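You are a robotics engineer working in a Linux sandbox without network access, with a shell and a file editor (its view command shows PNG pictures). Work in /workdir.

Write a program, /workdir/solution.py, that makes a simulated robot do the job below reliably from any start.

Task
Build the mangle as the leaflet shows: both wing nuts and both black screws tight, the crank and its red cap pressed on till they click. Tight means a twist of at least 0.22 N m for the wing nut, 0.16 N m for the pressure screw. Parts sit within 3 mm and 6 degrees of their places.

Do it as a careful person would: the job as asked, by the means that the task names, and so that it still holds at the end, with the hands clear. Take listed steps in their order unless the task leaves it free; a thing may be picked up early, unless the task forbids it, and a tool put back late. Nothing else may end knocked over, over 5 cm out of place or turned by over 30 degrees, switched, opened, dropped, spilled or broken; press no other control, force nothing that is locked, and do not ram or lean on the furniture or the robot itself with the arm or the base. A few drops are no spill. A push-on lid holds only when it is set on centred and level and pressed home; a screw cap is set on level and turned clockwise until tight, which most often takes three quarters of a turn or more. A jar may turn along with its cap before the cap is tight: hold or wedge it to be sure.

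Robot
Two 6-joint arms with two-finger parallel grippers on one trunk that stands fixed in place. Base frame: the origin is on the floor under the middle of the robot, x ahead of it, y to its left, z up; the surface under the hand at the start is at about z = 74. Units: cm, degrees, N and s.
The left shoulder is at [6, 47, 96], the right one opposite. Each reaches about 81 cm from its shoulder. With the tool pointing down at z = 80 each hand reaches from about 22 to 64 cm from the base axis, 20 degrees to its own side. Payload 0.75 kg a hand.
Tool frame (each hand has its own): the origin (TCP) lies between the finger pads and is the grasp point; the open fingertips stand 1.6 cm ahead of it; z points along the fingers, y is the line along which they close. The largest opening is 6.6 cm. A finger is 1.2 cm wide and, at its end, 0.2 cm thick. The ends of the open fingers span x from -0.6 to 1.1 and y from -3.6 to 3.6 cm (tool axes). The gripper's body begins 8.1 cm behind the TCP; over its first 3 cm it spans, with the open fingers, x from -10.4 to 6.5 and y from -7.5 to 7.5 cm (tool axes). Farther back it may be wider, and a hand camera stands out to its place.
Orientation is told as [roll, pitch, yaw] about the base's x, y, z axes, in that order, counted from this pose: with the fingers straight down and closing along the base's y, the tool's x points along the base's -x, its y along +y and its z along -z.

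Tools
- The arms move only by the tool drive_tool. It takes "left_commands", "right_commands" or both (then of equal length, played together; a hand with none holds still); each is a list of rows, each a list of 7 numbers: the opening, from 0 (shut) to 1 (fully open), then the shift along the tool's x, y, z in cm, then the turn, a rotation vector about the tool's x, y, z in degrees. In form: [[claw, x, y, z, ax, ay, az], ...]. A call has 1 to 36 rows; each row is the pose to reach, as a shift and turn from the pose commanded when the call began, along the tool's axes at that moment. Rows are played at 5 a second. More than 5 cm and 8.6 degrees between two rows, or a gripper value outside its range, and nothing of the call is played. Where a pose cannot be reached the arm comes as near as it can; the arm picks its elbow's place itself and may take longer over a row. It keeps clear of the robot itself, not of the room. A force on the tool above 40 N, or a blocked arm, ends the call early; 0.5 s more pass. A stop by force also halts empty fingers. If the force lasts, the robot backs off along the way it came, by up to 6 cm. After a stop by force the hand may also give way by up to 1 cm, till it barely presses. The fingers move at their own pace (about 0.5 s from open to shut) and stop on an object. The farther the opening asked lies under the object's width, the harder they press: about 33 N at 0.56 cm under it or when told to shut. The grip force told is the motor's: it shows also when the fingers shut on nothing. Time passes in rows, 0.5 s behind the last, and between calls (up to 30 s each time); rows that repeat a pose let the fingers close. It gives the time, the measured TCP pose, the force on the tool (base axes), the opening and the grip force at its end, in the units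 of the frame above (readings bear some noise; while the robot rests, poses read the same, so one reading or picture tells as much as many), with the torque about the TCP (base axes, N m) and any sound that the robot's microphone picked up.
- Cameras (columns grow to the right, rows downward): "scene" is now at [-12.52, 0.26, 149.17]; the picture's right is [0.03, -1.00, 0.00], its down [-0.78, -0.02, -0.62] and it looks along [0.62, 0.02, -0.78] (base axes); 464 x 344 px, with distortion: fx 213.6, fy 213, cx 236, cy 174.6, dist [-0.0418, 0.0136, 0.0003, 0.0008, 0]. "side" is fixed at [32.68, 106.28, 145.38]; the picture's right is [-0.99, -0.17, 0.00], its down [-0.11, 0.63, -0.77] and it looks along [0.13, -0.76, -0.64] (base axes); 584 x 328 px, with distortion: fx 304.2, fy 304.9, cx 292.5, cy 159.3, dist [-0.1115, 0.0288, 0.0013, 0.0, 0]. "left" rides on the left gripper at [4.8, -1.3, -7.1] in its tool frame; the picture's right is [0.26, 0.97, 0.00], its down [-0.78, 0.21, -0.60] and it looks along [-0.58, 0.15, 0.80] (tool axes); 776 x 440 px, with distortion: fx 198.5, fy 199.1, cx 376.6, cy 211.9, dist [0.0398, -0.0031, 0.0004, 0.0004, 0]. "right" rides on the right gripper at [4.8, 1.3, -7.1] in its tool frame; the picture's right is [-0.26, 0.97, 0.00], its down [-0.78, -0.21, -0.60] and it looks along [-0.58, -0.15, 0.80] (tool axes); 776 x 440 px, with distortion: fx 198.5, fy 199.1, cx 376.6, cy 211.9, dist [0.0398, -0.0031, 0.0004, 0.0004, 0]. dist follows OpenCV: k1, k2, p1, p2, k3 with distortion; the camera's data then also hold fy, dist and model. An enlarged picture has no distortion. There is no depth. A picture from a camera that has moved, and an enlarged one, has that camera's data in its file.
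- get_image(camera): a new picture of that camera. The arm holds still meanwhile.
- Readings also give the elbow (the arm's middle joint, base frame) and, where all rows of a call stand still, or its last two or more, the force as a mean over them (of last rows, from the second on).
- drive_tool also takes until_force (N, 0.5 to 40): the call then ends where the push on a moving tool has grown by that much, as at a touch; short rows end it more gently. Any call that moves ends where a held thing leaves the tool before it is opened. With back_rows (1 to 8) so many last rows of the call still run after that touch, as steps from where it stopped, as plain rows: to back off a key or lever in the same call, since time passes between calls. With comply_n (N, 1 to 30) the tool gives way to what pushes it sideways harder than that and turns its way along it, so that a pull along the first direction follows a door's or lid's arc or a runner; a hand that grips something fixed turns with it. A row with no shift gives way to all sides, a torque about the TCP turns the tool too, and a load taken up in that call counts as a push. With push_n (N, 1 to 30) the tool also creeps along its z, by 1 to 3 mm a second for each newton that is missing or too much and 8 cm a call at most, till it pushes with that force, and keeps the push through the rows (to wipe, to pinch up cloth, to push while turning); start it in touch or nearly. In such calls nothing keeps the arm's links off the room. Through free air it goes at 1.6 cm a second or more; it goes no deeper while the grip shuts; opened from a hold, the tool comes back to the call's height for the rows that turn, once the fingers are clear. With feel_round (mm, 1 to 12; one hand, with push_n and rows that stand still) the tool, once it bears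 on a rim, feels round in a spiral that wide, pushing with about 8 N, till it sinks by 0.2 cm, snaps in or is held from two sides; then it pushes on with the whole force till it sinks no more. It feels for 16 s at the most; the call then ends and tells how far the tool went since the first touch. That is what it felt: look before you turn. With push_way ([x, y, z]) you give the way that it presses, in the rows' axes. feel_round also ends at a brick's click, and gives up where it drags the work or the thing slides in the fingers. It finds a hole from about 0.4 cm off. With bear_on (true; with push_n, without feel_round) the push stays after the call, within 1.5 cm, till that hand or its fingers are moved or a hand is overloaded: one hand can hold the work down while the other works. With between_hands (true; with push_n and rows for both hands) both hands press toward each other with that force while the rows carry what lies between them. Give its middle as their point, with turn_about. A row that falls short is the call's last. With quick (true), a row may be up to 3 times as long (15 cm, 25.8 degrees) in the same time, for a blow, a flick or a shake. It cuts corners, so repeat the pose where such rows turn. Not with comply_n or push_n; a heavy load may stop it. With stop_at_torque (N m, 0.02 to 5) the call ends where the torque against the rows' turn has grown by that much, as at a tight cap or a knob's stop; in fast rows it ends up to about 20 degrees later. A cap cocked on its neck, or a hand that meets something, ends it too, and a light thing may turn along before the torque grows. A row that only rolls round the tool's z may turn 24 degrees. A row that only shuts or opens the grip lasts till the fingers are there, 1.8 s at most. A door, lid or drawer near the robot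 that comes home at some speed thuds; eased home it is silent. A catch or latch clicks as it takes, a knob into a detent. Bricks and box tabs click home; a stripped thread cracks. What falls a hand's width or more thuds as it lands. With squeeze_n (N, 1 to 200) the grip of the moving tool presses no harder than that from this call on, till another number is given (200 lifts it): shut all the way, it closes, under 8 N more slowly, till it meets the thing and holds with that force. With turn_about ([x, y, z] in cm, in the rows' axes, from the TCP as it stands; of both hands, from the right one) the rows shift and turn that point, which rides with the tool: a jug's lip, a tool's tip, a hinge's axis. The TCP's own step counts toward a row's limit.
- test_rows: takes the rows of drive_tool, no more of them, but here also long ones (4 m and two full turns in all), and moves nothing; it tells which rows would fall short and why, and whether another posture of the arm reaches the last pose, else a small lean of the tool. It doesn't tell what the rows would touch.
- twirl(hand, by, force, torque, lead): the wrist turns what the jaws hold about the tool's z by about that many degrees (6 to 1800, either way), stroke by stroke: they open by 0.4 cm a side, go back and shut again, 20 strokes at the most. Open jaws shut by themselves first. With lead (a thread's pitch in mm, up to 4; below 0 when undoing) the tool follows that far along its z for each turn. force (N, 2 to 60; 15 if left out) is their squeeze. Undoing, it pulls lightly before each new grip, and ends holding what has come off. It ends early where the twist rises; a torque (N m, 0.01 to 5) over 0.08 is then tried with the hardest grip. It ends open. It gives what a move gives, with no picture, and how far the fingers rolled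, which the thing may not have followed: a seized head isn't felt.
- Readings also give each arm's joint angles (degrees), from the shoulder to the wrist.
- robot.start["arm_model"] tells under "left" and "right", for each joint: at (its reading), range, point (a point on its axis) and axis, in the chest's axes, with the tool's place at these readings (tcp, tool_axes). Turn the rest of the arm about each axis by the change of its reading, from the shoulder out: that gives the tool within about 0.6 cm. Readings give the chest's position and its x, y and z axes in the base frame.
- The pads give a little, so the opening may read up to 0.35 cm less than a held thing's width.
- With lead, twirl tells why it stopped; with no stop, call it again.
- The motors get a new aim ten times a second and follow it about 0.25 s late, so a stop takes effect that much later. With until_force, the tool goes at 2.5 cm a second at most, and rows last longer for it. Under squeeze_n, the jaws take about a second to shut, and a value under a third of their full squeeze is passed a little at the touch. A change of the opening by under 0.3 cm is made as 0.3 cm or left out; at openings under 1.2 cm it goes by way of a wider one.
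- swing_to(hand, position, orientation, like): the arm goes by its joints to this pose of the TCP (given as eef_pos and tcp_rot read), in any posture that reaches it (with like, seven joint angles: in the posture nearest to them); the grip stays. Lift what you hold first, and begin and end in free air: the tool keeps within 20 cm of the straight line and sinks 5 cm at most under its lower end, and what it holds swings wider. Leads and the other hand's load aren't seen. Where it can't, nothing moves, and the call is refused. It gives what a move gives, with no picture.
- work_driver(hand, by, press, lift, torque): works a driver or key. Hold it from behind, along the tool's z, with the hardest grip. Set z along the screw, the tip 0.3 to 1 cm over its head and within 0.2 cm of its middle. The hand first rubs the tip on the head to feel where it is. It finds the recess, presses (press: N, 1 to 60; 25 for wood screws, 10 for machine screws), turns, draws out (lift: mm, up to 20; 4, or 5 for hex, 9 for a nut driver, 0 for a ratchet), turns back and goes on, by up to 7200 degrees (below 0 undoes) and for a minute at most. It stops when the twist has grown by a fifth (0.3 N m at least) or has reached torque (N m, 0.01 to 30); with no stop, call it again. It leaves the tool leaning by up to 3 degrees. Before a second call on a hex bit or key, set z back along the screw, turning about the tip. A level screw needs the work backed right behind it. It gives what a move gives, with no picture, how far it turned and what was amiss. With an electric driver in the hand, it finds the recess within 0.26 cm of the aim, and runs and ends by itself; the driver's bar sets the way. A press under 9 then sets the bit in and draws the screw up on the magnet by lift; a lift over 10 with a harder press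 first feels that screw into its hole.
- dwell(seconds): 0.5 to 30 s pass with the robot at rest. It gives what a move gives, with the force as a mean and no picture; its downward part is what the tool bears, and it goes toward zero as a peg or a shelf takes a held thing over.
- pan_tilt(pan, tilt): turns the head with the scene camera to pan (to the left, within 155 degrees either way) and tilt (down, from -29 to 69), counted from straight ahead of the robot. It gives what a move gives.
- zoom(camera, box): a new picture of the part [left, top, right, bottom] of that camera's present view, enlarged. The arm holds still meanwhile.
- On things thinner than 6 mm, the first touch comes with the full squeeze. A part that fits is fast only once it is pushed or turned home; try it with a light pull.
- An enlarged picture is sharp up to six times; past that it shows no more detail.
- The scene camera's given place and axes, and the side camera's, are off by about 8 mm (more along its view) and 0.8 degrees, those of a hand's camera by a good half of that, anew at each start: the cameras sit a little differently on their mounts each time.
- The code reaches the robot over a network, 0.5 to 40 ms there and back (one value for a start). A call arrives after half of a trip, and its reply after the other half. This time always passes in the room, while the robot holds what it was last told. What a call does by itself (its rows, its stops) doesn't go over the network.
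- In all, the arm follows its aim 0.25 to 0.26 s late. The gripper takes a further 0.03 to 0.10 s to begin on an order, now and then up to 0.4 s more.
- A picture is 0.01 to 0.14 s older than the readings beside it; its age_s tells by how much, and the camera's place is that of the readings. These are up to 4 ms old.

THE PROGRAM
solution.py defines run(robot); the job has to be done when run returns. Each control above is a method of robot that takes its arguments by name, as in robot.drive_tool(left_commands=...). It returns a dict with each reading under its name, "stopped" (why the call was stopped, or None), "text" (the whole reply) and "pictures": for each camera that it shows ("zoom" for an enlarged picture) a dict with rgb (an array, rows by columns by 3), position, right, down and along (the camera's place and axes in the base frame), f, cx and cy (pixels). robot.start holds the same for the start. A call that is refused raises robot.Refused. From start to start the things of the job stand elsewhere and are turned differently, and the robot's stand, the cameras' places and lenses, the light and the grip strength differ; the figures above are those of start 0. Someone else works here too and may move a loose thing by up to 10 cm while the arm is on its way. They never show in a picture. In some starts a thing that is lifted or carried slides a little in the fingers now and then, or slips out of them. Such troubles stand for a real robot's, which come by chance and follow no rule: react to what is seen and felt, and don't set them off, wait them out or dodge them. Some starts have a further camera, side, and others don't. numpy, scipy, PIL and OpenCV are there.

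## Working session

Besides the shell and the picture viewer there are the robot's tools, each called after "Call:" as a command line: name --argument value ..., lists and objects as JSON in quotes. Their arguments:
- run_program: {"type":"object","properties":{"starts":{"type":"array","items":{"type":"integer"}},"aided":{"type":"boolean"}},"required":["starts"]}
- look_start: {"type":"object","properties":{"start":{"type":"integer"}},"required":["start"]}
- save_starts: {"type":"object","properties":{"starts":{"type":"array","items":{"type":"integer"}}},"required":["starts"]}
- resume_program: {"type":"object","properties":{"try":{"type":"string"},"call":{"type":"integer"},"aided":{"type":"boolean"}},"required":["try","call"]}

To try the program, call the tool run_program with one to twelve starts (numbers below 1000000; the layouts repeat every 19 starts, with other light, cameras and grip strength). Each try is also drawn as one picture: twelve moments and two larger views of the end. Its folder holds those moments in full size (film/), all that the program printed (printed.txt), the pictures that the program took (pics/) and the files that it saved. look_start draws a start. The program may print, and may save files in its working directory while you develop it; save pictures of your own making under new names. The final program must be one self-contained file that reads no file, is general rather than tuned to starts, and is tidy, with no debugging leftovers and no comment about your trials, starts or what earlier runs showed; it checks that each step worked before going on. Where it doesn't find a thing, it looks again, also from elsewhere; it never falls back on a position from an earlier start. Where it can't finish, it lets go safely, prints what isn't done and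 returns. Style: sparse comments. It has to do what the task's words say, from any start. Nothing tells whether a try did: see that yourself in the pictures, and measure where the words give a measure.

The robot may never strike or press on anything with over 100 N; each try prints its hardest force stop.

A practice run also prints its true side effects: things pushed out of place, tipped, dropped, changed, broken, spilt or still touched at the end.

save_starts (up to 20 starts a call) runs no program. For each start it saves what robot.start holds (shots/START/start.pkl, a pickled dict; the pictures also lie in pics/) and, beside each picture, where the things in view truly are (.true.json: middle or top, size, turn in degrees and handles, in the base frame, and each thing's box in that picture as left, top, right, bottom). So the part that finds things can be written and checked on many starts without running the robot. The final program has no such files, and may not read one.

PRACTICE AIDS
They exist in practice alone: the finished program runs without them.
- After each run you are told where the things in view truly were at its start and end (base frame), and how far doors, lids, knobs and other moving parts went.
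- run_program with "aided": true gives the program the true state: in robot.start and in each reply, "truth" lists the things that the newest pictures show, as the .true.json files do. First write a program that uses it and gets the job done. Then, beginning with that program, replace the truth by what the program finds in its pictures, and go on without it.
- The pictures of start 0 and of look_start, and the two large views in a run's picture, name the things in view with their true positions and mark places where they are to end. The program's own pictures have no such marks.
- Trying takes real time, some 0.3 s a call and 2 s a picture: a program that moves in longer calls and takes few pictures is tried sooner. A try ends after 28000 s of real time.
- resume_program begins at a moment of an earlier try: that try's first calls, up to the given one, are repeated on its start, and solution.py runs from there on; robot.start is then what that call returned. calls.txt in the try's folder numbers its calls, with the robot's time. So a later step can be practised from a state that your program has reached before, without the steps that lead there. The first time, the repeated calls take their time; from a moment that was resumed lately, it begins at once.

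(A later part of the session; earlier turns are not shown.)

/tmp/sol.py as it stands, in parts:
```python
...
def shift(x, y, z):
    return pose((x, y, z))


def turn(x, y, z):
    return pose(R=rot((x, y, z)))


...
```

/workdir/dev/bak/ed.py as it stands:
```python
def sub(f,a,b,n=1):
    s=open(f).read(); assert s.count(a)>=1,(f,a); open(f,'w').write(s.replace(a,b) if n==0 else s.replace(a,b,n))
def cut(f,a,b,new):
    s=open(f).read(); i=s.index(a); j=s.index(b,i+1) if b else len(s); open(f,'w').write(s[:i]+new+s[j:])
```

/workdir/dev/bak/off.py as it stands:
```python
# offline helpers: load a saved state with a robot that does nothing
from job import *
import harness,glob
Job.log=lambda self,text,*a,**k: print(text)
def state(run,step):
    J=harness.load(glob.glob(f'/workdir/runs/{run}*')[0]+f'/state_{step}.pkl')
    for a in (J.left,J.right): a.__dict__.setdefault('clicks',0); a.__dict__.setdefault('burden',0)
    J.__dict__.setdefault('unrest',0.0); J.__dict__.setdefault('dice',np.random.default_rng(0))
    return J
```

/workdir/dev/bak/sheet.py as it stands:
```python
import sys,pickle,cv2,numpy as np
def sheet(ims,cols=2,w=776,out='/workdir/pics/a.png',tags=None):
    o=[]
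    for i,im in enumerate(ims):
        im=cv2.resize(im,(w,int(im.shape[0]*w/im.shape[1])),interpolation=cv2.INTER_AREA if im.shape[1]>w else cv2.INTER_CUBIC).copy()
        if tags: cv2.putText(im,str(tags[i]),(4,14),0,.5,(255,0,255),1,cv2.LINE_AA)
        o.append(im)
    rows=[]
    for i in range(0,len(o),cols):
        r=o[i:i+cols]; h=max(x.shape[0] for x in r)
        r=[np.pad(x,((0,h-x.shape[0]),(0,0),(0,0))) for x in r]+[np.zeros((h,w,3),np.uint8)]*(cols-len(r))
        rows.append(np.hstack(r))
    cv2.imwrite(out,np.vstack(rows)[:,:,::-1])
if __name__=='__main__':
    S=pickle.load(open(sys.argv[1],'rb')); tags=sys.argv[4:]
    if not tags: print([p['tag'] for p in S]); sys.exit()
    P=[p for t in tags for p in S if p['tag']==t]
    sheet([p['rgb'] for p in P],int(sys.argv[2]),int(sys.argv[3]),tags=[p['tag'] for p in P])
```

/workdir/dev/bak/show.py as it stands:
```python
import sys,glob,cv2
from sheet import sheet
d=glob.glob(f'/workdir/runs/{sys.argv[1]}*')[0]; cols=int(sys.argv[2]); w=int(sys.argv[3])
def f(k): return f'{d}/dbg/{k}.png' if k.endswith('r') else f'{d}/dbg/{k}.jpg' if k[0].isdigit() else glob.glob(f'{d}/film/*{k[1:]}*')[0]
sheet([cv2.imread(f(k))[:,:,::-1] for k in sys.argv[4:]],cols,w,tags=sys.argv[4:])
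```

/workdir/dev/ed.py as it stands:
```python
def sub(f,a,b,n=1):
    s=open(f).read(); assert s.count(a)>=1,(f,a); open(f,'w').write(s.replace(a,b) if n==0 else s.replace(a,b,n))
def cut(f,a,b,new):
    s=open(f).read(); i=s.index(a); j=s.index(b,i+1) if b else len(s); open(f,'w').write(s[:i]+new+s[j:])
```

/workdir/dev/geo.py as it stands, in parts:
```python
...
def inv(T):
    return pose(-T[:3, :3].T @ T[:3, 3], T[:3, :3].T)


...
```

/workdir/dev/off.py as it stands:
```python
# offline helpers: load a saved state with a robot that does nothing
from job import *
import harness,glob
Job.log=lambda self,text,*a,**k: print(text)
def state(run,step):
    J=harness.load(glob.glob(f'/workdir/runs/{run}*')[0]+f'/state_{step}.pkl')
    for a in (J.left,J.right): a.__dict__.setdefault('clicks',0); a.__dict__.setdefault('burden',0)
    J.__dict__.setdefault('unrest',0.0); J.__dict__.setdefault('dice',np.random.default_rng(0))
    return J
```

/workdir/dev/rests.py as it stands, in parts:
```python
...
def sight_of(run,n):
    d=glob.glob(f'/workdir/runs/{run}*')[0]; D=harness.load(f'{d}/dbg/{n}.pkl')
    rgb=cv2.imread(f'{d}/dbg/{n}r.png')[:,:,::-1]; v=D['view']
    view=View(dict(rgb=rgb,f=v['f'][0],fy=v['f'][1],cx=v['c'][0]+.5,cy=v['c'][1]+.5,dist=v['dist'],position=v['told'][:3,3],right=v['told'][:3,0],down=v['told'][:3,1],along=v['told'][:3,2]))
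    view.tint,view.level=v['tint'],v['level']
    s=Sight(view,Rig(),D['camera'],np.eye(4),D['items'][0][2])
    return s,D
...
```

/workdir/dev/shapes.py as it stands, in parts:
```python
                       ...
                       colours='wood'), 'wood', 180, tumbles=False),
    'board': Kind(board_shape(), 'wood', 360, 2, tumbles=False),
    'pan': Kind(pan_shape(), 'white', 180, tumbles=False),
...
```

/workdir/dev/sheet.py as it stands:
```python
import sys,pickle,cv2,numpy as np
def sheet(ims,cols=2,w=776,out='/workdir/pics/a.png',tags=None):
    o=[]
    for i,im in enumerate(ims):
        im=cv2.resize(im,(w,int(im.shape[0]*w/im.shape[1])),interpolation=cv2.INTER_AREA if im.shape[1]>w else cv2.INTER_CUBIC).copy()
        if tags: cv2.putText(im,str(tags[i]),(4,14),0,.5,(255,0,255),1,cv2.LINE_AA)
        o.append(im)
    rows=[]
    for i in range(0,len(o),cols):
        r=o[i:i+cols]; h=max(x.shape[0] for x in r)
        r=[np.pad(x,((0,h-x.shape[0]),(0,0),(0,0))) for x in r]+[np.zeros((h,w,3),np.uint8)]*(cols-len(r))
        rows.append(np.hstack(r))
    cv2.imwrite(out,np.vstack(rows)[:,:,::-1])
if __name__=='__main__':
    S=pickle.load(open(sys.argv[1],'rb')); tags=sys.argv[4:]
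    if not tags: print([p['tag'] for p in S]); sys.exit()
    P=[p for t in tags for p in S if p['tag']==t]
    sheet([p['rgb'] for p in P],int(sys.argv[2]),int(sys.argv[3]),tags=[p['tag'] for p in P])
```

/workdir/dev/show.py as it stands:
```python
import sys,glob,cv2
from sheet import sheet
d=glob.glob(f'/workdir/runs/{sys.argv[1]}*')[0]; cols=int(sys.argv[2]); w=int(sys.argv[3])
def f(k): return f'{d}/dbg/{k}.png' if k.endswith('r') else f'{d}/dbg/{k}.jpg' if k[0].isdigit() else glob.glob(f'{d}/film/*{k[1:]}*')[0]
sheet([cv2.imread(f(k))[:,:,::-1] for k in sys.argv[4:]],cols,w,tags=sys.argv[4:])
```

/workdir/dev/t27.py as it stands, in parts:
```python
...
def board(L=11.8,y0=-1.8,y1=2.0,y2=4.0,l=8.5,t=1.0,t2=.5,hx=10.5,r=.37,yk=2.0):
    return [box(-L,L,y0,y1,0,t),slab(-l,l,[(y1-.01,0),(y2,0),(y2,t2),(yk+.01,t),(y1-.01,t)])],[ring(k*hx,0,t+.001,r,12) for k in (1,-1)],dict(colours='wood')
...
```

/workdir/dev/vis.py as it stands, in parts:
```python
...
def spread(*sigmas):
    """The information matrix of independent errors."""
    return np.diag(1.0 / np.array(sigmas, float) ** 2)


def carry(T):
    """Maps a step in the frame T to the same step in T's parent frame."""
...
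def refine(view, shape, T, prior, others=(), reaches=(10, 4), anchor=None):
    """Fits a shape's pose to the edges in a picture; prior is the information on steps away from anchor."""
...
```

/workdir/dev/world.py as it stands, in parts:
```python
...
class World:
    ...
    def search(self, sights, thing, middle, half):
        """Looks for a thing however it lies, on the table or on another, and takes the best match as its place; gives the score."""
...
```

View /workdir/runs/072_start24/film.png

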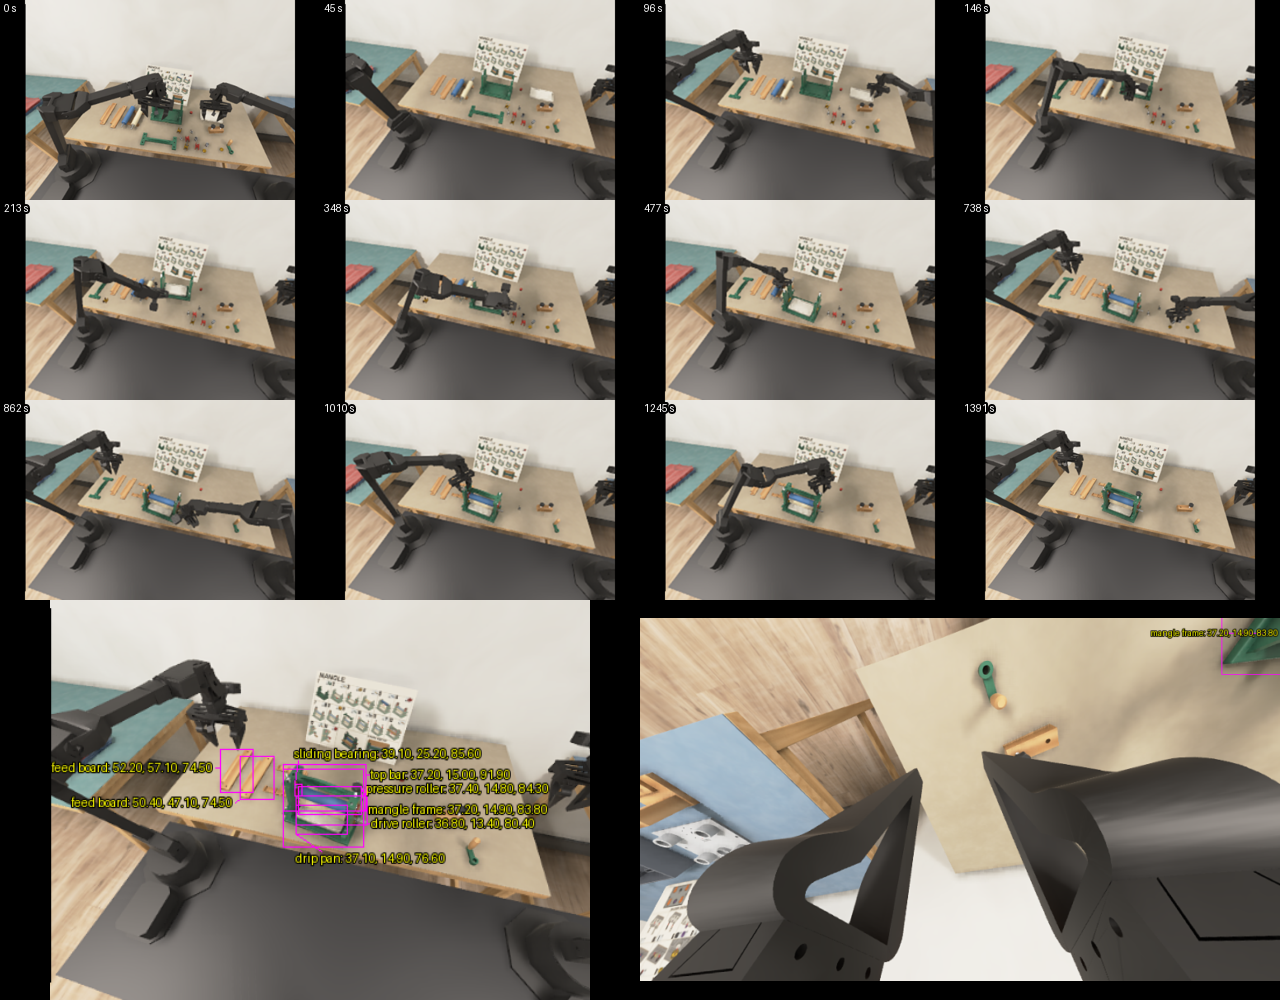

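```bash
cd /workdir/dev; sed -n '/^class Chain/,$p' geo.py; free -g; nproc; cat walk.py | sed -n 100,239p
```

```text
class Chain:
    """Kinematics of one arm, from the arm model in the start readings."""

    def __init__(self, start, side):
        model = start['arm_model'][side]
        used = [0, 1, 3, 4, 5, 6]
        at = np.array(model['at'], float)[used]
        self.limits = np.array(model['range'], float)[used]
        points = np.array(model['point'], float)[used] + start['chest position']
        self.sign = float(np.sign(model['axis'][0][2]))
        self.base = points[1]
        out = rot((0, 0, self.sign * at[0])) @ EX
        upper = points[2] - points[1]
        self.upper = np.linalg.norm(upper)
        self.crook = math.degrees(math.atan2(upper @ out, upper[2])) - at[1]
        self.fore = np.linalg.norm(points[4] - points[2])
        self.hand = np.linalg.norm(np.array(model['tcp']) + start['chest position'] - points[4])
        self.mount = np.array([[0.0, 0, 1], [0, 1, 0], [-1, 0, 0]])
        self.signs = np.array([self.sign, 1, 1, self.sign, 1, self.sign])

    def frames(self, q):
        """Joint points, joint axes and the tool pose."""
        q = np.asarray(q, float) * self.signs
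        R0 = rot((0, 0, q[0]))
        R1 = R0 @ rot((0, q[1] + self.crook, 0))
        elbow = self.base + R1[:, 2] * self.upper
        R2 = R0 @ rot((0, q[1] + q[2] - 90, 0))
        wrist = elbow + R2[:, 0] * self.fore
        R3 = R2 @ rot((q[3], 0, 0))
        R4 = R3 @ rot((0, q[4], 0))
        R5 = R4 @ rot((q[5], 0, 0))
        points = np.array([self.base, self.base, elbow, wrist, wrist, wrist])
        axes = np.array([EZ, R0[:, 1], R0[:, 1], R2[:, 0], R3[:, 1], R4[:, 0]]) * self.signs[:, None]
        return points, axes, pose(wrist + R5[:, 0] * self.hand, R5 @ self.mount)

    def forward(self, q):
        return self.frames(q)[2]

    def jacobian(self, q):
        """Shift (cm) and turn (degrees) of the tool for each degree of each joint."""
        points, axes, T = self.frames(q)
        return np.vstack([np.radians(np.cross(axes, T[:3, 3] - points)).T, axes.T])

    def inverse(self, T, near=None, slack=0.0):
        """Joint angles for a tool pose, or None where it is out of reach."""
        w = T[:3, 3] - T[:3, 2] * self.hand - self.base
        d = np.linalg.norm(w)
        if d > self.upper + self.fore - slack or d < 8:
            return None
        azimuth = math.degrees(math.atan2(w[1], w[0]))
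        bend = math.degrees(math.acos((d * d - self.upper ** 2 - self.fore ** 2) / (2 * self.upper * self.fore)))
        lift = math.degrees(math.acos((d * d + self.upper ** 2 - self.fore ** 2) / (2 * d * self.upper)))
        q1 = math.degrees(math.atan2(math.hypot(w[0], w[1]), w[2])) - lift - self.crook
        q2 = bend + self.crook
        M = (rot((0, 0, azimuth)) @ rot((0, q1 + q2 - 90, 0))).T @ T[:3, :3] @ self.mount.T
        best = None
        for s in (1, -1):
            q4 = s * math.degrees(math.acos(np.clip(M[0, 0], -1, 1)))
            q3 = math.degrees(math.atan2(s * M[1, 0], -s * M[2, 0]))
            q5 = math.degrees(math.atan2(s * M[0, 1], s * M[0, 2]))
            q = np.array([azimuth, q1, q2, q3, q4, q5]) * self.signs
            if near is not None:
                q[3:] = near[3:] + wrap(q[3:] - near[3:])
                if best is None or np.abs(q - near).sum() < np.abs(best - near).sum():
                    best = q
            elif s == 1:
                best = q
        if (best < self.limits[:, 0] + 2 * slack).any() or (best > self.limits[:, 1] - 2 * slack).any():
            return None
        return best
               total        used        free      shared  buff/cache   available
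Mem:               3           0           3           0           0           3
Swap:              0           0           0
2
        value[(room < np.where(effort > 0, 1.0, 0.2)) | (reach < 0.7)] = -np.inf
        for _ in range(80):
            state = states[value.argmax()]
            if np.isinf(value.max()):
                break
            found = self.hindrances(state, 0.0 if (state == here).all() else 1.0)
            if found is not None:
                return state, found
            value[np.abs((states - state) * (1, 1, 0.2)).sum(1) < 1.5 * (value.argmax() > 0) + 1e-6] = -np.inf
        raise Trouble('no place for the frame within reach')

    def horn_reach(self, states, horns):
        """How much reach the left arm has left for taking a bracket, at the best lean that keeps it off the deck."""
        leans = np.radians([25, 38, 50, 62])
        spots = placed(states[:, :, None], (horns[:, None] - np.outer(np.sin(leans), (0, 20)))[:, None, :, None])[..., 0, :]
        across = np.linalg.norm(spots - self.left.chain.base[:2], axis=-1)
        spare = self.left.chain.upper + self.left.chain.fore - np.hypot(across, 24 * np.cos(leans) - 14)
        return np.where(spots[..., 0] > DECK[0, 0] + 1.5, spare, -9).min(1).max(-1)

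    def plan_tows(self, goal, slack):
        """First pulls of the best ways to a goal: the bracket to take and the frame's poses on the way.
        The arm is too weak across its reach to slide the frame there."""
        here, base = state_of(self.world.frame.T), self.left.chain.base[:2]
        clearance = self.elbow_room()
        need = min(clearance(here), clearance(goal), 1.3) - 0.1
        moves = np.array([(k, j * swing, slide) for k in (0, 1) for swing in (1.5, 4, 7, 10, 14, 19, 25, 32) for j in (1, -1)
                          for slide in (-3, -1.5, 0, 1.5, 3, 5, 8)])
        states, firsts, spent, ends = here[None], np.array([-1]), np.zeros(1), {}
        for depth in range(8):
            i, j = (a.ravel() for a in np.mgrid[:len(states), :len(moves)])
            horns = HORNS[moves[j, 0].astype(int)]
            paths = towed(states[i], horns, *moves[j, 1:].T)
            off = np.linalg.norm((paths[:, -1] - goal) * (1, 1, 0.25), axis=1)
            way, at = placed(paths[:, 2], horns[:, None])[:, 0] - paths[:, 2, :2], paths[:, 2, :2] - base
            lever = np.abs(way[:, 0] * at[:, 1] - way[:, 1] * at[:, 0]) / np.linalg.norm(HORNS[0])
            cost = spent[i] + 0.7 + 0.01 * np.abs(moves[j, 1]) + np.abs(moves[j, 2]) * (0.05 + 50 * (lever > 33))
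            k = np.argsort(off + cost)[:6000]
            room = clearance(paths[k]).min(1)
            reach = self.horn_reach(np.stack([states[i[k]], paths[k, -1]], 1), horns[k])
            keep = (room >= need) & (reach > slack) & (cost[k] < 50)
            k, room = k[keep], room[keep]
            if not len(k):
                break
            cost[k] += 0.5 * np.maximum(2.5 - room, 0)
            first = np.where(firsts[i] < 0, j, firsts[i])
            for n in k[:600]:
                ends[first[n]] = min(ends.get(first[n], 1e9), 2 * off[n] + cost[n])
            k = k[np.sort(np.unique(np.round(paths[k, -1] * (0.8, 0.8, 0.3)), axis=0, return_index=True)[1])][:160]
            states, firsts, spent = paths[k, -1], first[k], cost[k]
        for j in sorted(ends, key=ends.get):
            horn = HORNS[int(moves[j, 0])]
            yield horn, [stand(s) for s in towed(here[None], horn[None], *moves[j, 1:, None])[0]]

    def horn_grasp(self, horn, path):
        frame, arm = self.world.frame, self.left
        cloud = self.world.cloud(self.world.parts_of(frame))
        own = apply(frame.T, frame.kind.cloud)
        best = (-1e9, None)
        for (y, z, lean, merit), k in product(TOW_HOLDS, (1, -1)):
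            G = upright(horn[0], y, z, 90 * k, lean * k) @ shift(-PAD_X, 0, -0.4)
            values = [self.rate(arm, frame.T @ G, np.vstack([cloud, own]), 3.6)]
            values += [self.rate(arm, F @ G, cloud, 3.6) for F in (path[len(path) // 2], path[-1])]
            lead = pose(1.5 * unit(((path[-1] - frame.T) @ G)[:3, 3]) + EZ) @ path[-1] @ G
            values.append(None if arm.room(lead, DECK, 0)[0] < 0.5 or arm.spare(lead) < 0.5 else 99)
            if None not in values and min(values) + merit > best[0]:
                best = (min(values) + merit, G)
        return best[1]

    def tow(self, G, path):
        """Draws the frame over the table by one of its brackets, taking some of its weight."""
        frame, arm = self.world.frame, self.left
        self.use(arm)
        planned = frame.T
        arm.travel(backed(frame.T @ G, 6), 3.6)
        self.locate(arm)
        if gap(planned, frame.T)[0] > 1.5:
            return
        path = [frame.T @ inv(planned) @ F for F in path]
        arm.line(frame.T @ G)
        arm.settle(frame.T @ G, 0.15, tries=2)
        arm.grip(0, 60)
        self.log(f'tow {"LR"[int(G[0, 3] > 0)]} {angle(G[:3, 2], -EZ):.0f} to {state_of(path[-1])}')  #DBG
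        path = list(takewhile(lambda F: arm.reaches(raised(F @ G, 1.2)), path))
        if 0.9 < arm.opening < 1.8 and path:
            start, end = arm.T, raised(path[-1] @ G, 0.4)
            with suppress(Bump, Barred, Lost):
                for arm.burden in (0.5 * BRACKET_LOAD, BRACKET_LOAD, 1.25 * BRACKET_LOAD):
                    arm.line(raised(start, 0.4), learn=False)
                    self.log(f'lifted {arm.burden} {(arm.T - start)[:3, 3]} {gap(arm.T, start)[1]:.1f} f {arm.force}')  #DBG
                    if (arm.T - start)[2, 3] > 0.3:
                        break
                arm.trace([raised(F @ G, 0.4) for F in path], False)
                for _ in range(3):
                    short = (end - arm.T)[:3, 3]
                    self.log(f'towed {short} f {arm.force} {arm.opening}')  #DBG
                    if np.linalg.norm(short) < 0.6 or np.linalg.norm(arm.force[:2]) > 22:
                        break
                    arm.send([pose(short * s * min(1.1, 2.0 / np.linalg.norm(short))) @ arm.command for s in (0.5, 1)])
            arm.burden = 0.0
            arm.line(raised(arm.T, (start - arm.T)[2, 3]), 0.3, False)
            self.log(f'relaxed {(end - arm.T)[:3, 3]} f {arm.force} {arm.opening}')  #DBG
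            reached = min([frame.T] + path, key=lambda F: gap(F @ G, arm.T)[0])
            frame.lay(pose((arm.T - reached @ G)[:3, 3] * (1, 1, 0)) @ reached)
        arm.grip(3.6)
        arm.line(backed(arm.T, 6))
        guess = frame.T  #DBG
        horn = shift(*G[:3, 3])
        self.locate(arm, [frame.T @ horn @ turn(0, 0, a) @ inv(horn) for a in (-12, -8, -4, 4, 8, 12)])
        self.log(f'frame {state_of(frame.T)} off the guess {untwist(inv(guess) @ frame.T)[[0, 1, 5]]}')  #DBG

    def park(self, thing, goal):
        """Moves a thing to the left, out of the way of the frame and of the hands that will work on it."""
        around = apply(stand(goal), np.mgrid[-19:26:1.0, -17:14:1.0, :1].reshape(3, -1).T)
        avoid = np.vstack([self.corridor(goal), around])
        self.shift_thing(thing, lambda place: self.options(self.left, thing, grasps(thing.name), place, True),
                         avoid=avoid, leftward=0.06)

    def walk_frame(self):
        """Walks the frame, bracket by bracket, to where the hands can work on all of it."""
        frame, slack = self.world.frame, 1.2
        for count in range(20):
            here = state_of(frame.T)
            goal, hindrances = self.choose_stand(1.0 + 0.15 * count)
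            self.log(f'walk {here} reach {self.reach_left(here):.1f} goal {goal} {self.reach_left(goal):.1f}')  #DBG
            for thing in hindrances:
                self.park(thing, goal)
            if (goal == here).all():
                return
            tows = ((n, self.horn_grasp(horn, path), path) for n, (horn, path) in enumerate(self.plan_tows(goal, slack)))
            n, G, path = next((tow for tow in tows if tow[1] is not None), (0, None, None))
            slack = min(slack + 0.5, 3.0) if n else slack
            if G is None:
                break
            try:
                self.tow(G, path)
            except (Bump, Barred):
                self.back_off()
            except Lost:
                self.regain(frame)
        raise Trouble('the frame could not be brought within reach')
```

```bash
cd /workdir/dev; cat > e1.py <<'E'
from ed import *
sub('shapes.py',"""'wood', 360, 2, tumbles=False),""","""'wood', 360, 2),""")
E
python e1.py; cat rests.py; grep -n 'board' ../runs/072_start21/log.txt | sed -n '12,24p' | cut -c1-200; python rests.py 072_start21 168 169 170; python show.py 072_start21 2 700 168r 169r 170r 173
```

```text
# rests.py RUN ids... : the score of every rest for the thing in a logged picture
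from off import *
import sys
np.set_printoptions(precision=2,suppress=True,linewidth=200)
class Rig:
    fix=np.eye(4); doubt=np.diag([.1,.1,.1,.3,.3,.3])**2
    def forward(s,q): return q
    def rates(s,q): return np.eye(6)
def sight_of(run,n):
    d=glob.glob(f'/workdir/runs/{run}*')[0]; D=harness.load(f'{d}/dbg/{n}.pkl')
    rgb=cv2.imread(f'{d}/dbg/{n}r.png')[:,:,::-1]; v=D['view']
    view=View(dict(rgb=rgb,f=v['f'][0],fy=v['f'][1],cx=v['c'][0]+.5,cy=v['c'][1]+.5,dist=v['dist'],position=v['told'][:3,3],right=v['told'][:3,0],down=v['told'][:3,1],along=v['told'][:3,2]))
    view.tint,view.level=v['tint'],v['level']
    s=Sight(view,Rig(),D['camera'],np.eye(4),D['items'][0][2])
    return s,D
def table(run,n):
    s,D=sight_of(run,n); name=D['names'][0]; kind=KINDS[name]
    W=World(); W.top=np.array([(1,0,-200.)]); T=D['camera']@D['items'][0][1]; out=[]
    for rest in kind.rests:
        score,fit=W.find(s,kind,apply(T,kind.shape.middle),1.5,rest=rest)
        out.append((rest[2,:3],score,fit))
    return name,out,D
if __name__=='__main__':
  for n in sys.argv[2:]:
    name,out,D=table(sys.argv[1],n); print(n,D['text'][:60])
    for up,score,fit in out:
        if fit: print('   ',up,f'{score:.2f} fill {fit.fill:.2f} edges {fit.score:.2f} n {fit.count} value {fit.fill*(fit.score-.2)*fit.count*(1+.1*(up[2]>.99)):.1f}')
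530:[966 1366s] seated board 0.58 off 0.15
531:[966 1366s] fetch board lean 0 height 0.2
533:[970 1380s] spot board 0.90 edges 0.87 <162>
534:[978 1388s] take board left miss [-0.89 -0.51 -0.81 -0.16 -0.88  0.53] opening 0.0 settle [0.47, 0.49, 0.5, 0.5]
535:[980 1390s] fetch board lean 0 height 0.2
537:[984 1402s] spot board 0.68 edges 0.68 <164>
538:[984 1402s] fetch board lean 0 height 0.2
540:[988 1414s] spot board 0.88 edges 0.87 <166>
541:[997 1422s] take board left miss [-0.01  0.12  0.04 -0.13 -0.19 -0.16] opening 5.7 settle [0.23, 0.22, 0.15, 0.1]
543:[999 1427s] recover board near [42.53 59.79 74.  ]
544:[1003 1431s] search board 0.67 [40.21 53.51 74.  ] [-0.  0.  1.]
545:[1007 1436s] search board 0.82 [40.69 53.4  74.  ] [-0. -0.  1.] [(342, 1.0, 0.0), (339, 1.0, 0.0), (151, 1.0, 1.7), (123, 1.0, 1.7)] <167>
546:[1007 1436s] search board 0.82 [40.69 53.4  74.  ] [-0. -0.  1.] [(342, 1.0, 0.0), (339, 1.0, 0.0), (151, 1.0, 1.7), (123, 1.0, 1.7)] <168>
168 search board 0.82 [40.69 53.4  74.  ] [-0. -0.  1.] [(342, 1
    [0. 0. 1.] 0.70 fill 0.78 edges 0.63 n 455 value 167.2
    [-0.  0. -1.] 0.73 fill 0.79 edges 0.66 n 415 value 152.4
169 search perch [40.69 53.4  74.  ] [-0. -0.  1.]
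    [0. 0. 1.] 0.82 fill 0.77 edges 0.86 n 323 value 182.4
    [-0.  0. -1.] 0.82 fill 0.77 edges 0.86 n 311 value 159.2
170 locate 0.47 n 478 fix [ 0.12  0.19 -0.08 -0.18 -0.03  0.12]
```

View /workdir/pics/a.png

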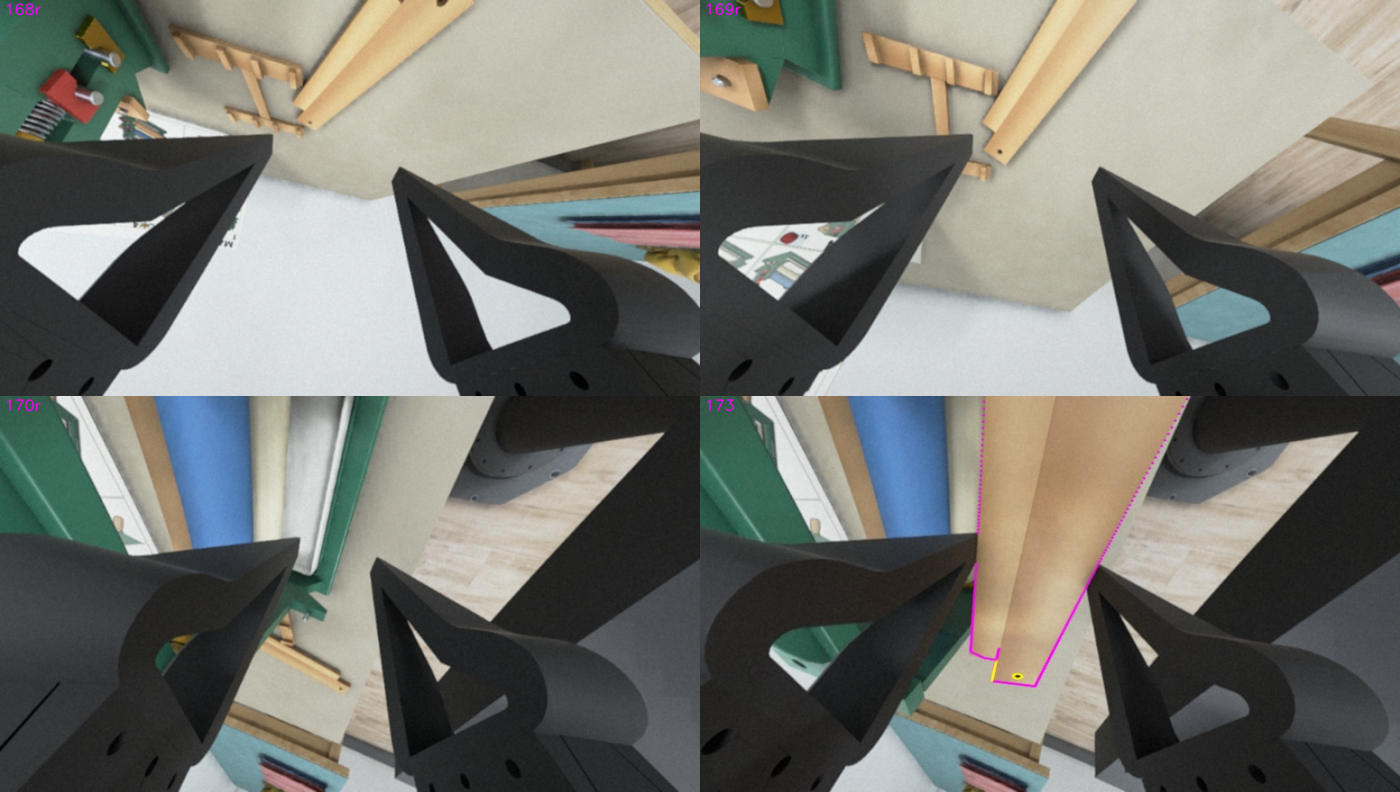

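```bash
cd /workdir/dev; sed -n 532,542p ../runs/072_start21/log.txt | cut -c1-200; grep -n 'holds board\|spot board' ../runs/072_start21/log.txt | cut -c1-40,120-220;  python show.py 072_start21 2 700 162r 164 166r 156r 171r 167r
```

```text
[968 1374s] locate 0.58 n 607 fix [-0.08  0.01 -0.05  0.1   0.03 -0.05] <161>
[970 1380s] spot board 0.90 edges 0.87 <162>
[978 1388s] take board left miss [-0.89 -0.51 -0.81 -0.16 -0.88  0.53] opening 0.0 settle [0.47, 0.49, 0.5, 0.5]
[980 1390s] fetch board lean 0 height 0.2
[982 1396s] locate 0.56 n 614 fix [-0.07  0.01 -0.04  0.11  0.03 -0.07] <163>
[984 1402s] spot board 0.68 edges 0.68 <164>
[984 1402s] fetch board lean 0 height 0.2
[986 1408s] locate 0.57 n 608 fix [-0.08 -0.03 -0.02  0.1   0.02 -0.05] <165>
[988 1414s] spot board 0.88 edges 0.87 <166>
[997 1422s] take board left miss [-0.01  0.12  0.04 -0.13 -0.19 -0.16] opening 5.7 settle [0.23, 0.22, 0.15, 0.1]
  [999] drive_tool stopped=stopped in row 11 (left hand): the held thing left the tool; the commanded pose is now the measured one heard=thud
515:[945 1338s] spot board 0.84 edges 0.
518:[953 1351s] holds board 0.78 [0.   0
519:[956 1354s] holds board 0.77 [-0.   
525:[960 1362s] holds board 0.79 [-0.   
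533:[970 1380s] spot board 0.90 edges 0.
537:[984 1402s] spot board 0.68 edges 0.
540:[988 1414s] spot board 0.88 edges 0.
550:[1011 1450s] spot board 0.85 edges 0
553:[1020 1465s] holds board 0.63 [ 0.  >
554:[1023 1468s] holds board 0.63 [ 0.  >
561:[1029 1477s] holds board 0.63 [ 0.  >
```

View /workdir/pics/a.png

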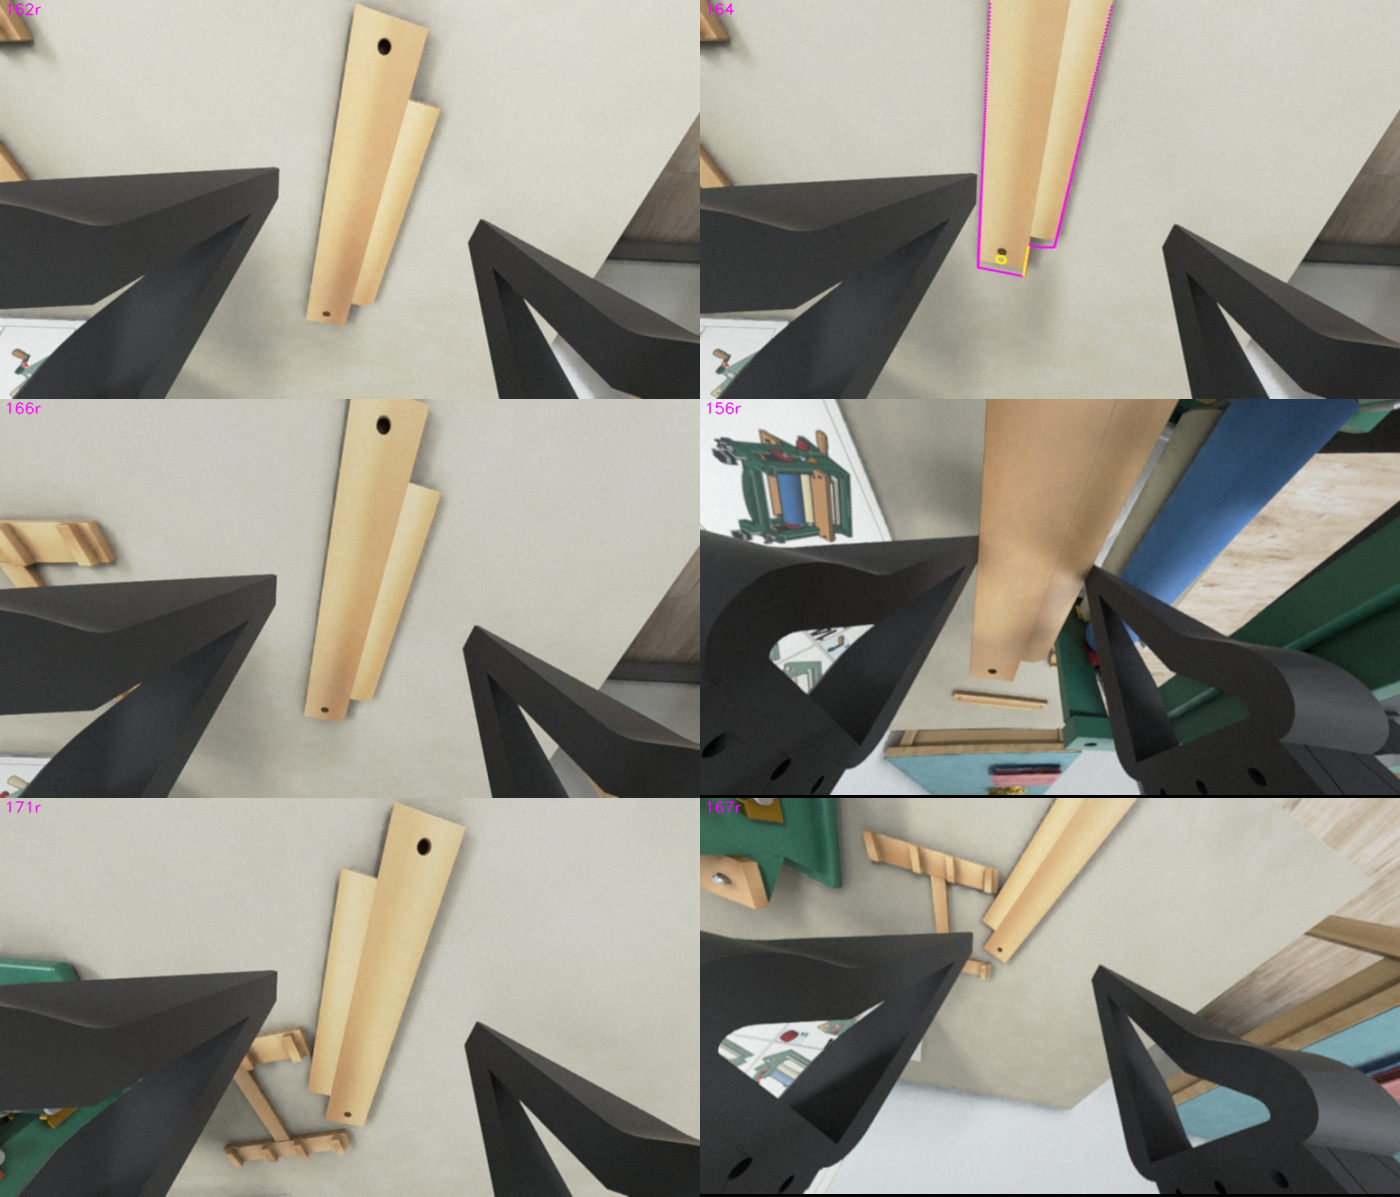

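```bash
cd /workdir/dev; cat > t54.py <<'E'
from rests import *
import re
FLIP=shift(0,0,0.97)@turn(0,180,0)
for run in ('072_start21','072_start20','072_start23','065_start11','065_start12','065_start15','062_start7'):
    d=glob.glob(f'/workdir/runs/{run}*')[0]
    for l in open(d+'/log.txt'):
        m=re.search(r'(holds|spot) board.*<(\d+)>',l)
        if not m: continue
        s,D=sight_of(run,m[2]); X=D['items'][0][1]; shape=KINDS['board'].shape; out=[]
        for T in (X,X@FLIP):
            if m[1]=='holds':
                A=carry(inv(D['lens']@T)); prior=np.linalg.inv(A@np.diag([0.25,0.04,0.3,1.0,4.0,1.0])**2@A.T)
            else: prior=spread(.3,.3,.1,.3,.3,2)
            f=refine(s.view,shape,T,prior,s.screens,(12,6,3)); out.append(f'{f.score:.2f} n{f.count}')
        print(run,m[1],m[2],out)
E
python t54.py; sed -n '/^def refine/,/^def [a-z_]*(.*):$/p' vis.py | head -70
```

```text
072_start21 spot 154 ['0.81 n431', '0.77 n406']
072_start21 holds 156 ['0.80 n266', '0.77 n258']
072_start21 holds 157 ['0.77 n279', '0.73 n259']
072_start21 holds 158 ['0.79 n270', '0.76 n259']
072_start21 spot 162 ['0.87 n431', '0.83 n406']
072_start21 spot 164 ['0.86 n298', '0.85 n286']
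072_start21 spot 166 ['0.87 n403', '0.83 n379']
072_start21 spot 171 ['0.84 n411', '0.85 n394']
072_start21 holds 173 ['0.66 n299', '0.68 n289']
072_start21 holds 174 ['0.66 n299', '0.68 n299']
072_start21 holds 175 ['0.66 n299', '0.67 n299']
072_start20 spot 142 ['0.89 n430', '0.84 n405']
072_start20 holds 144 ['0.74 n288', '0.71 n285']
072_start20 holds 145 ['0.72 n287', '0.68 n279']
072_start20 holds 146 ['0.71 n289', '0.69 n279']
072_start20 spot 150 ['0.89 n429', '0.84 n404']
072_start20 holds 152 ['0.70 n286', '0.67 n277']
072_start20 holds 153 ['0.75 n287', '0.72 n277']
072_start20 holds 154 ['0.69 n288', '0.65 n279']
072_start23 spot 154 ['0.92 n425', '0.86 n400']
072_start23 holds 156 ['0.80 n278', '0.75 n268']
072_start23 holds 157 ['0.84 n278', '0.80 n268']
072_start23 holds 158 ['0.82 n278', '0.77 n268']
072_start23 spot 162 ['0.91 n427', '0.86 n402']
072_start23 holds 164 ['0.65 n275', '0.63 n266']
072_start23 holds 165 ['0.72 n274', '0.69 n265']
072_start23 holds 166 ['0.69 n274', '0.62 n276']
065_start11 spot 138 ['0.87 n431', '0.82 n406']
065_start11 holds 140 ['0.76 n282', '0.72 n271']
065_start11 holds 141 ['0.79 n281', '0.75 n271']
065_start11 holds 142 ['0.74 n282', '0.70 n271']
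065_start11 spot 146 ['0.87 n431', '0.83 n406']
065_start11 holds 148 ['0.67 n283', '0.63 n272']
065_start11 holds 149 ['0.65 n282', '0.63 n274']
065_start11 holds 150 ['0.60 n283', '0.56 n274']
065_start12 spot 183 ['0.89 n432', '0.85 n407']
065_start12 spot 186 ['0.89 n432', '0.86 n407']
065_start12 holds 188 ['0.86 n282', '0.81 n271']
065_start12 holds 189 ['0.73 n283', '0.69 n273']
065_start12 holds 190 ['0.80 n283', '0.76 n273']
065_start12 spot 194 ['0.89 n432', '0.86 n407']
065_start12 holds 196 ['0.59 n280', '0.57 n270']
065_start12 holds 197 ['0.60 n281', '0.57 n271']
065_start12 holds 198 ['0.62 n282', '0.59 n272']
065_start15 spot 134 ['0.86 n433', '0.81 n409']
065_start15 holds 136 ['0.76 n286', '0.72 n276']
065_start15 holds 137 ['0.78 n285', '0.74 n276']
065_start15 holds 138 ['0.76 n285', '0.71 n276']
065_start15 spot 141 ['0.89 n472', '0.81 n447']
065_start15 holds 142 ['0.77 n348', '0.70 n327']
065_start15 spot 144 ['0.85 n430', '0.80 n405']
065_start15 holds 146 ['0.70 n285', '0.67 n276']
065_start15 holds 147 ['0.76 n287', '0.73 n278']
065_start15 holds 148 ['0.68 n287', '0.63 n278']
062_start7 spot 179 ['0.90 n430', '0.86 n405']
062_start7 holds 181 ['0.85 n278', '0.81 n268']
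062_start7 holds 182 ['0.76 n279', '0.73 n269']
062_start7 holds 183 ['0.73 n281', '0.69 n270']
062_start7 holds 184 ['0.83 n280', '0.79 n269']
062_start7 spot 188 ['0.89 n429', '0.86 n404']
062_start7 holds 190 ['0.57 n270', '0.54 n271']
062_start7 holds 191 ['0.60 n279', '0.57 n268']
062_start7 holds 192 ['0.58 n283', '0.53 n271']
def refine(view, shape, T, prior, others=(), reaches=(10, 4), anchor=None):
    """Fits a shape's pose to the edges in a picture; prior is the information on steps away from anchor."""
    anchor = T if anchor is None else anchor
    fit = Fit(T)
    for reach in reaches:
        i, uv, normal, rim = view.outline(shape, T, others)
        if len(i) < 12:
            return Fit(T)
        offset, weight = peaks(view.profiles(uv, normal, reach + 2))
        weight = weight * view.suits(uv, normal, offset, shape.colour[i], rim)
        trust = np.where(rim, 1.0, 0.6) * min(1.0, 60 / len(i))
        points = shape.points[i]
        rough = 0.025 * view.f[0] / apply(T, points)[:, 2]
        for sigma in np.geomspace(reach / 2, max(0.8, reach / 7), 7):
            now = ((view.project(apply(T, points)) - uv) * normal).sum(1)
            target, firm = pull(offset, weight, now, sigma)
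            J = pixel_rates(view, T, points, normal)
            w = firm * trust / (max(0.5, 0.5 * sigma) ** 2 + rough ** 2)
            H = J.T @ (J * w[:, None])
            T = T @ twist(np.linalg.solve(H + prior, J.T @ (w * (target - now)) - prior @ untwist(inv(anchor) @ T)))
        now = ((view.project(apply(T, points)) - uv) * normal).sum(1)
        close = (weight * np.exp(-0.5 * ((offset - now[:, None]) / np.hypot(1.3, 0.8 * rough)[:, None]) ** 2)).max(1)
        fit = Fit(T, float(close @ trust / trust.sum()), len(i), H)
    return fit


def slide(view, shape, T, radius, others=(), keep=1):
```

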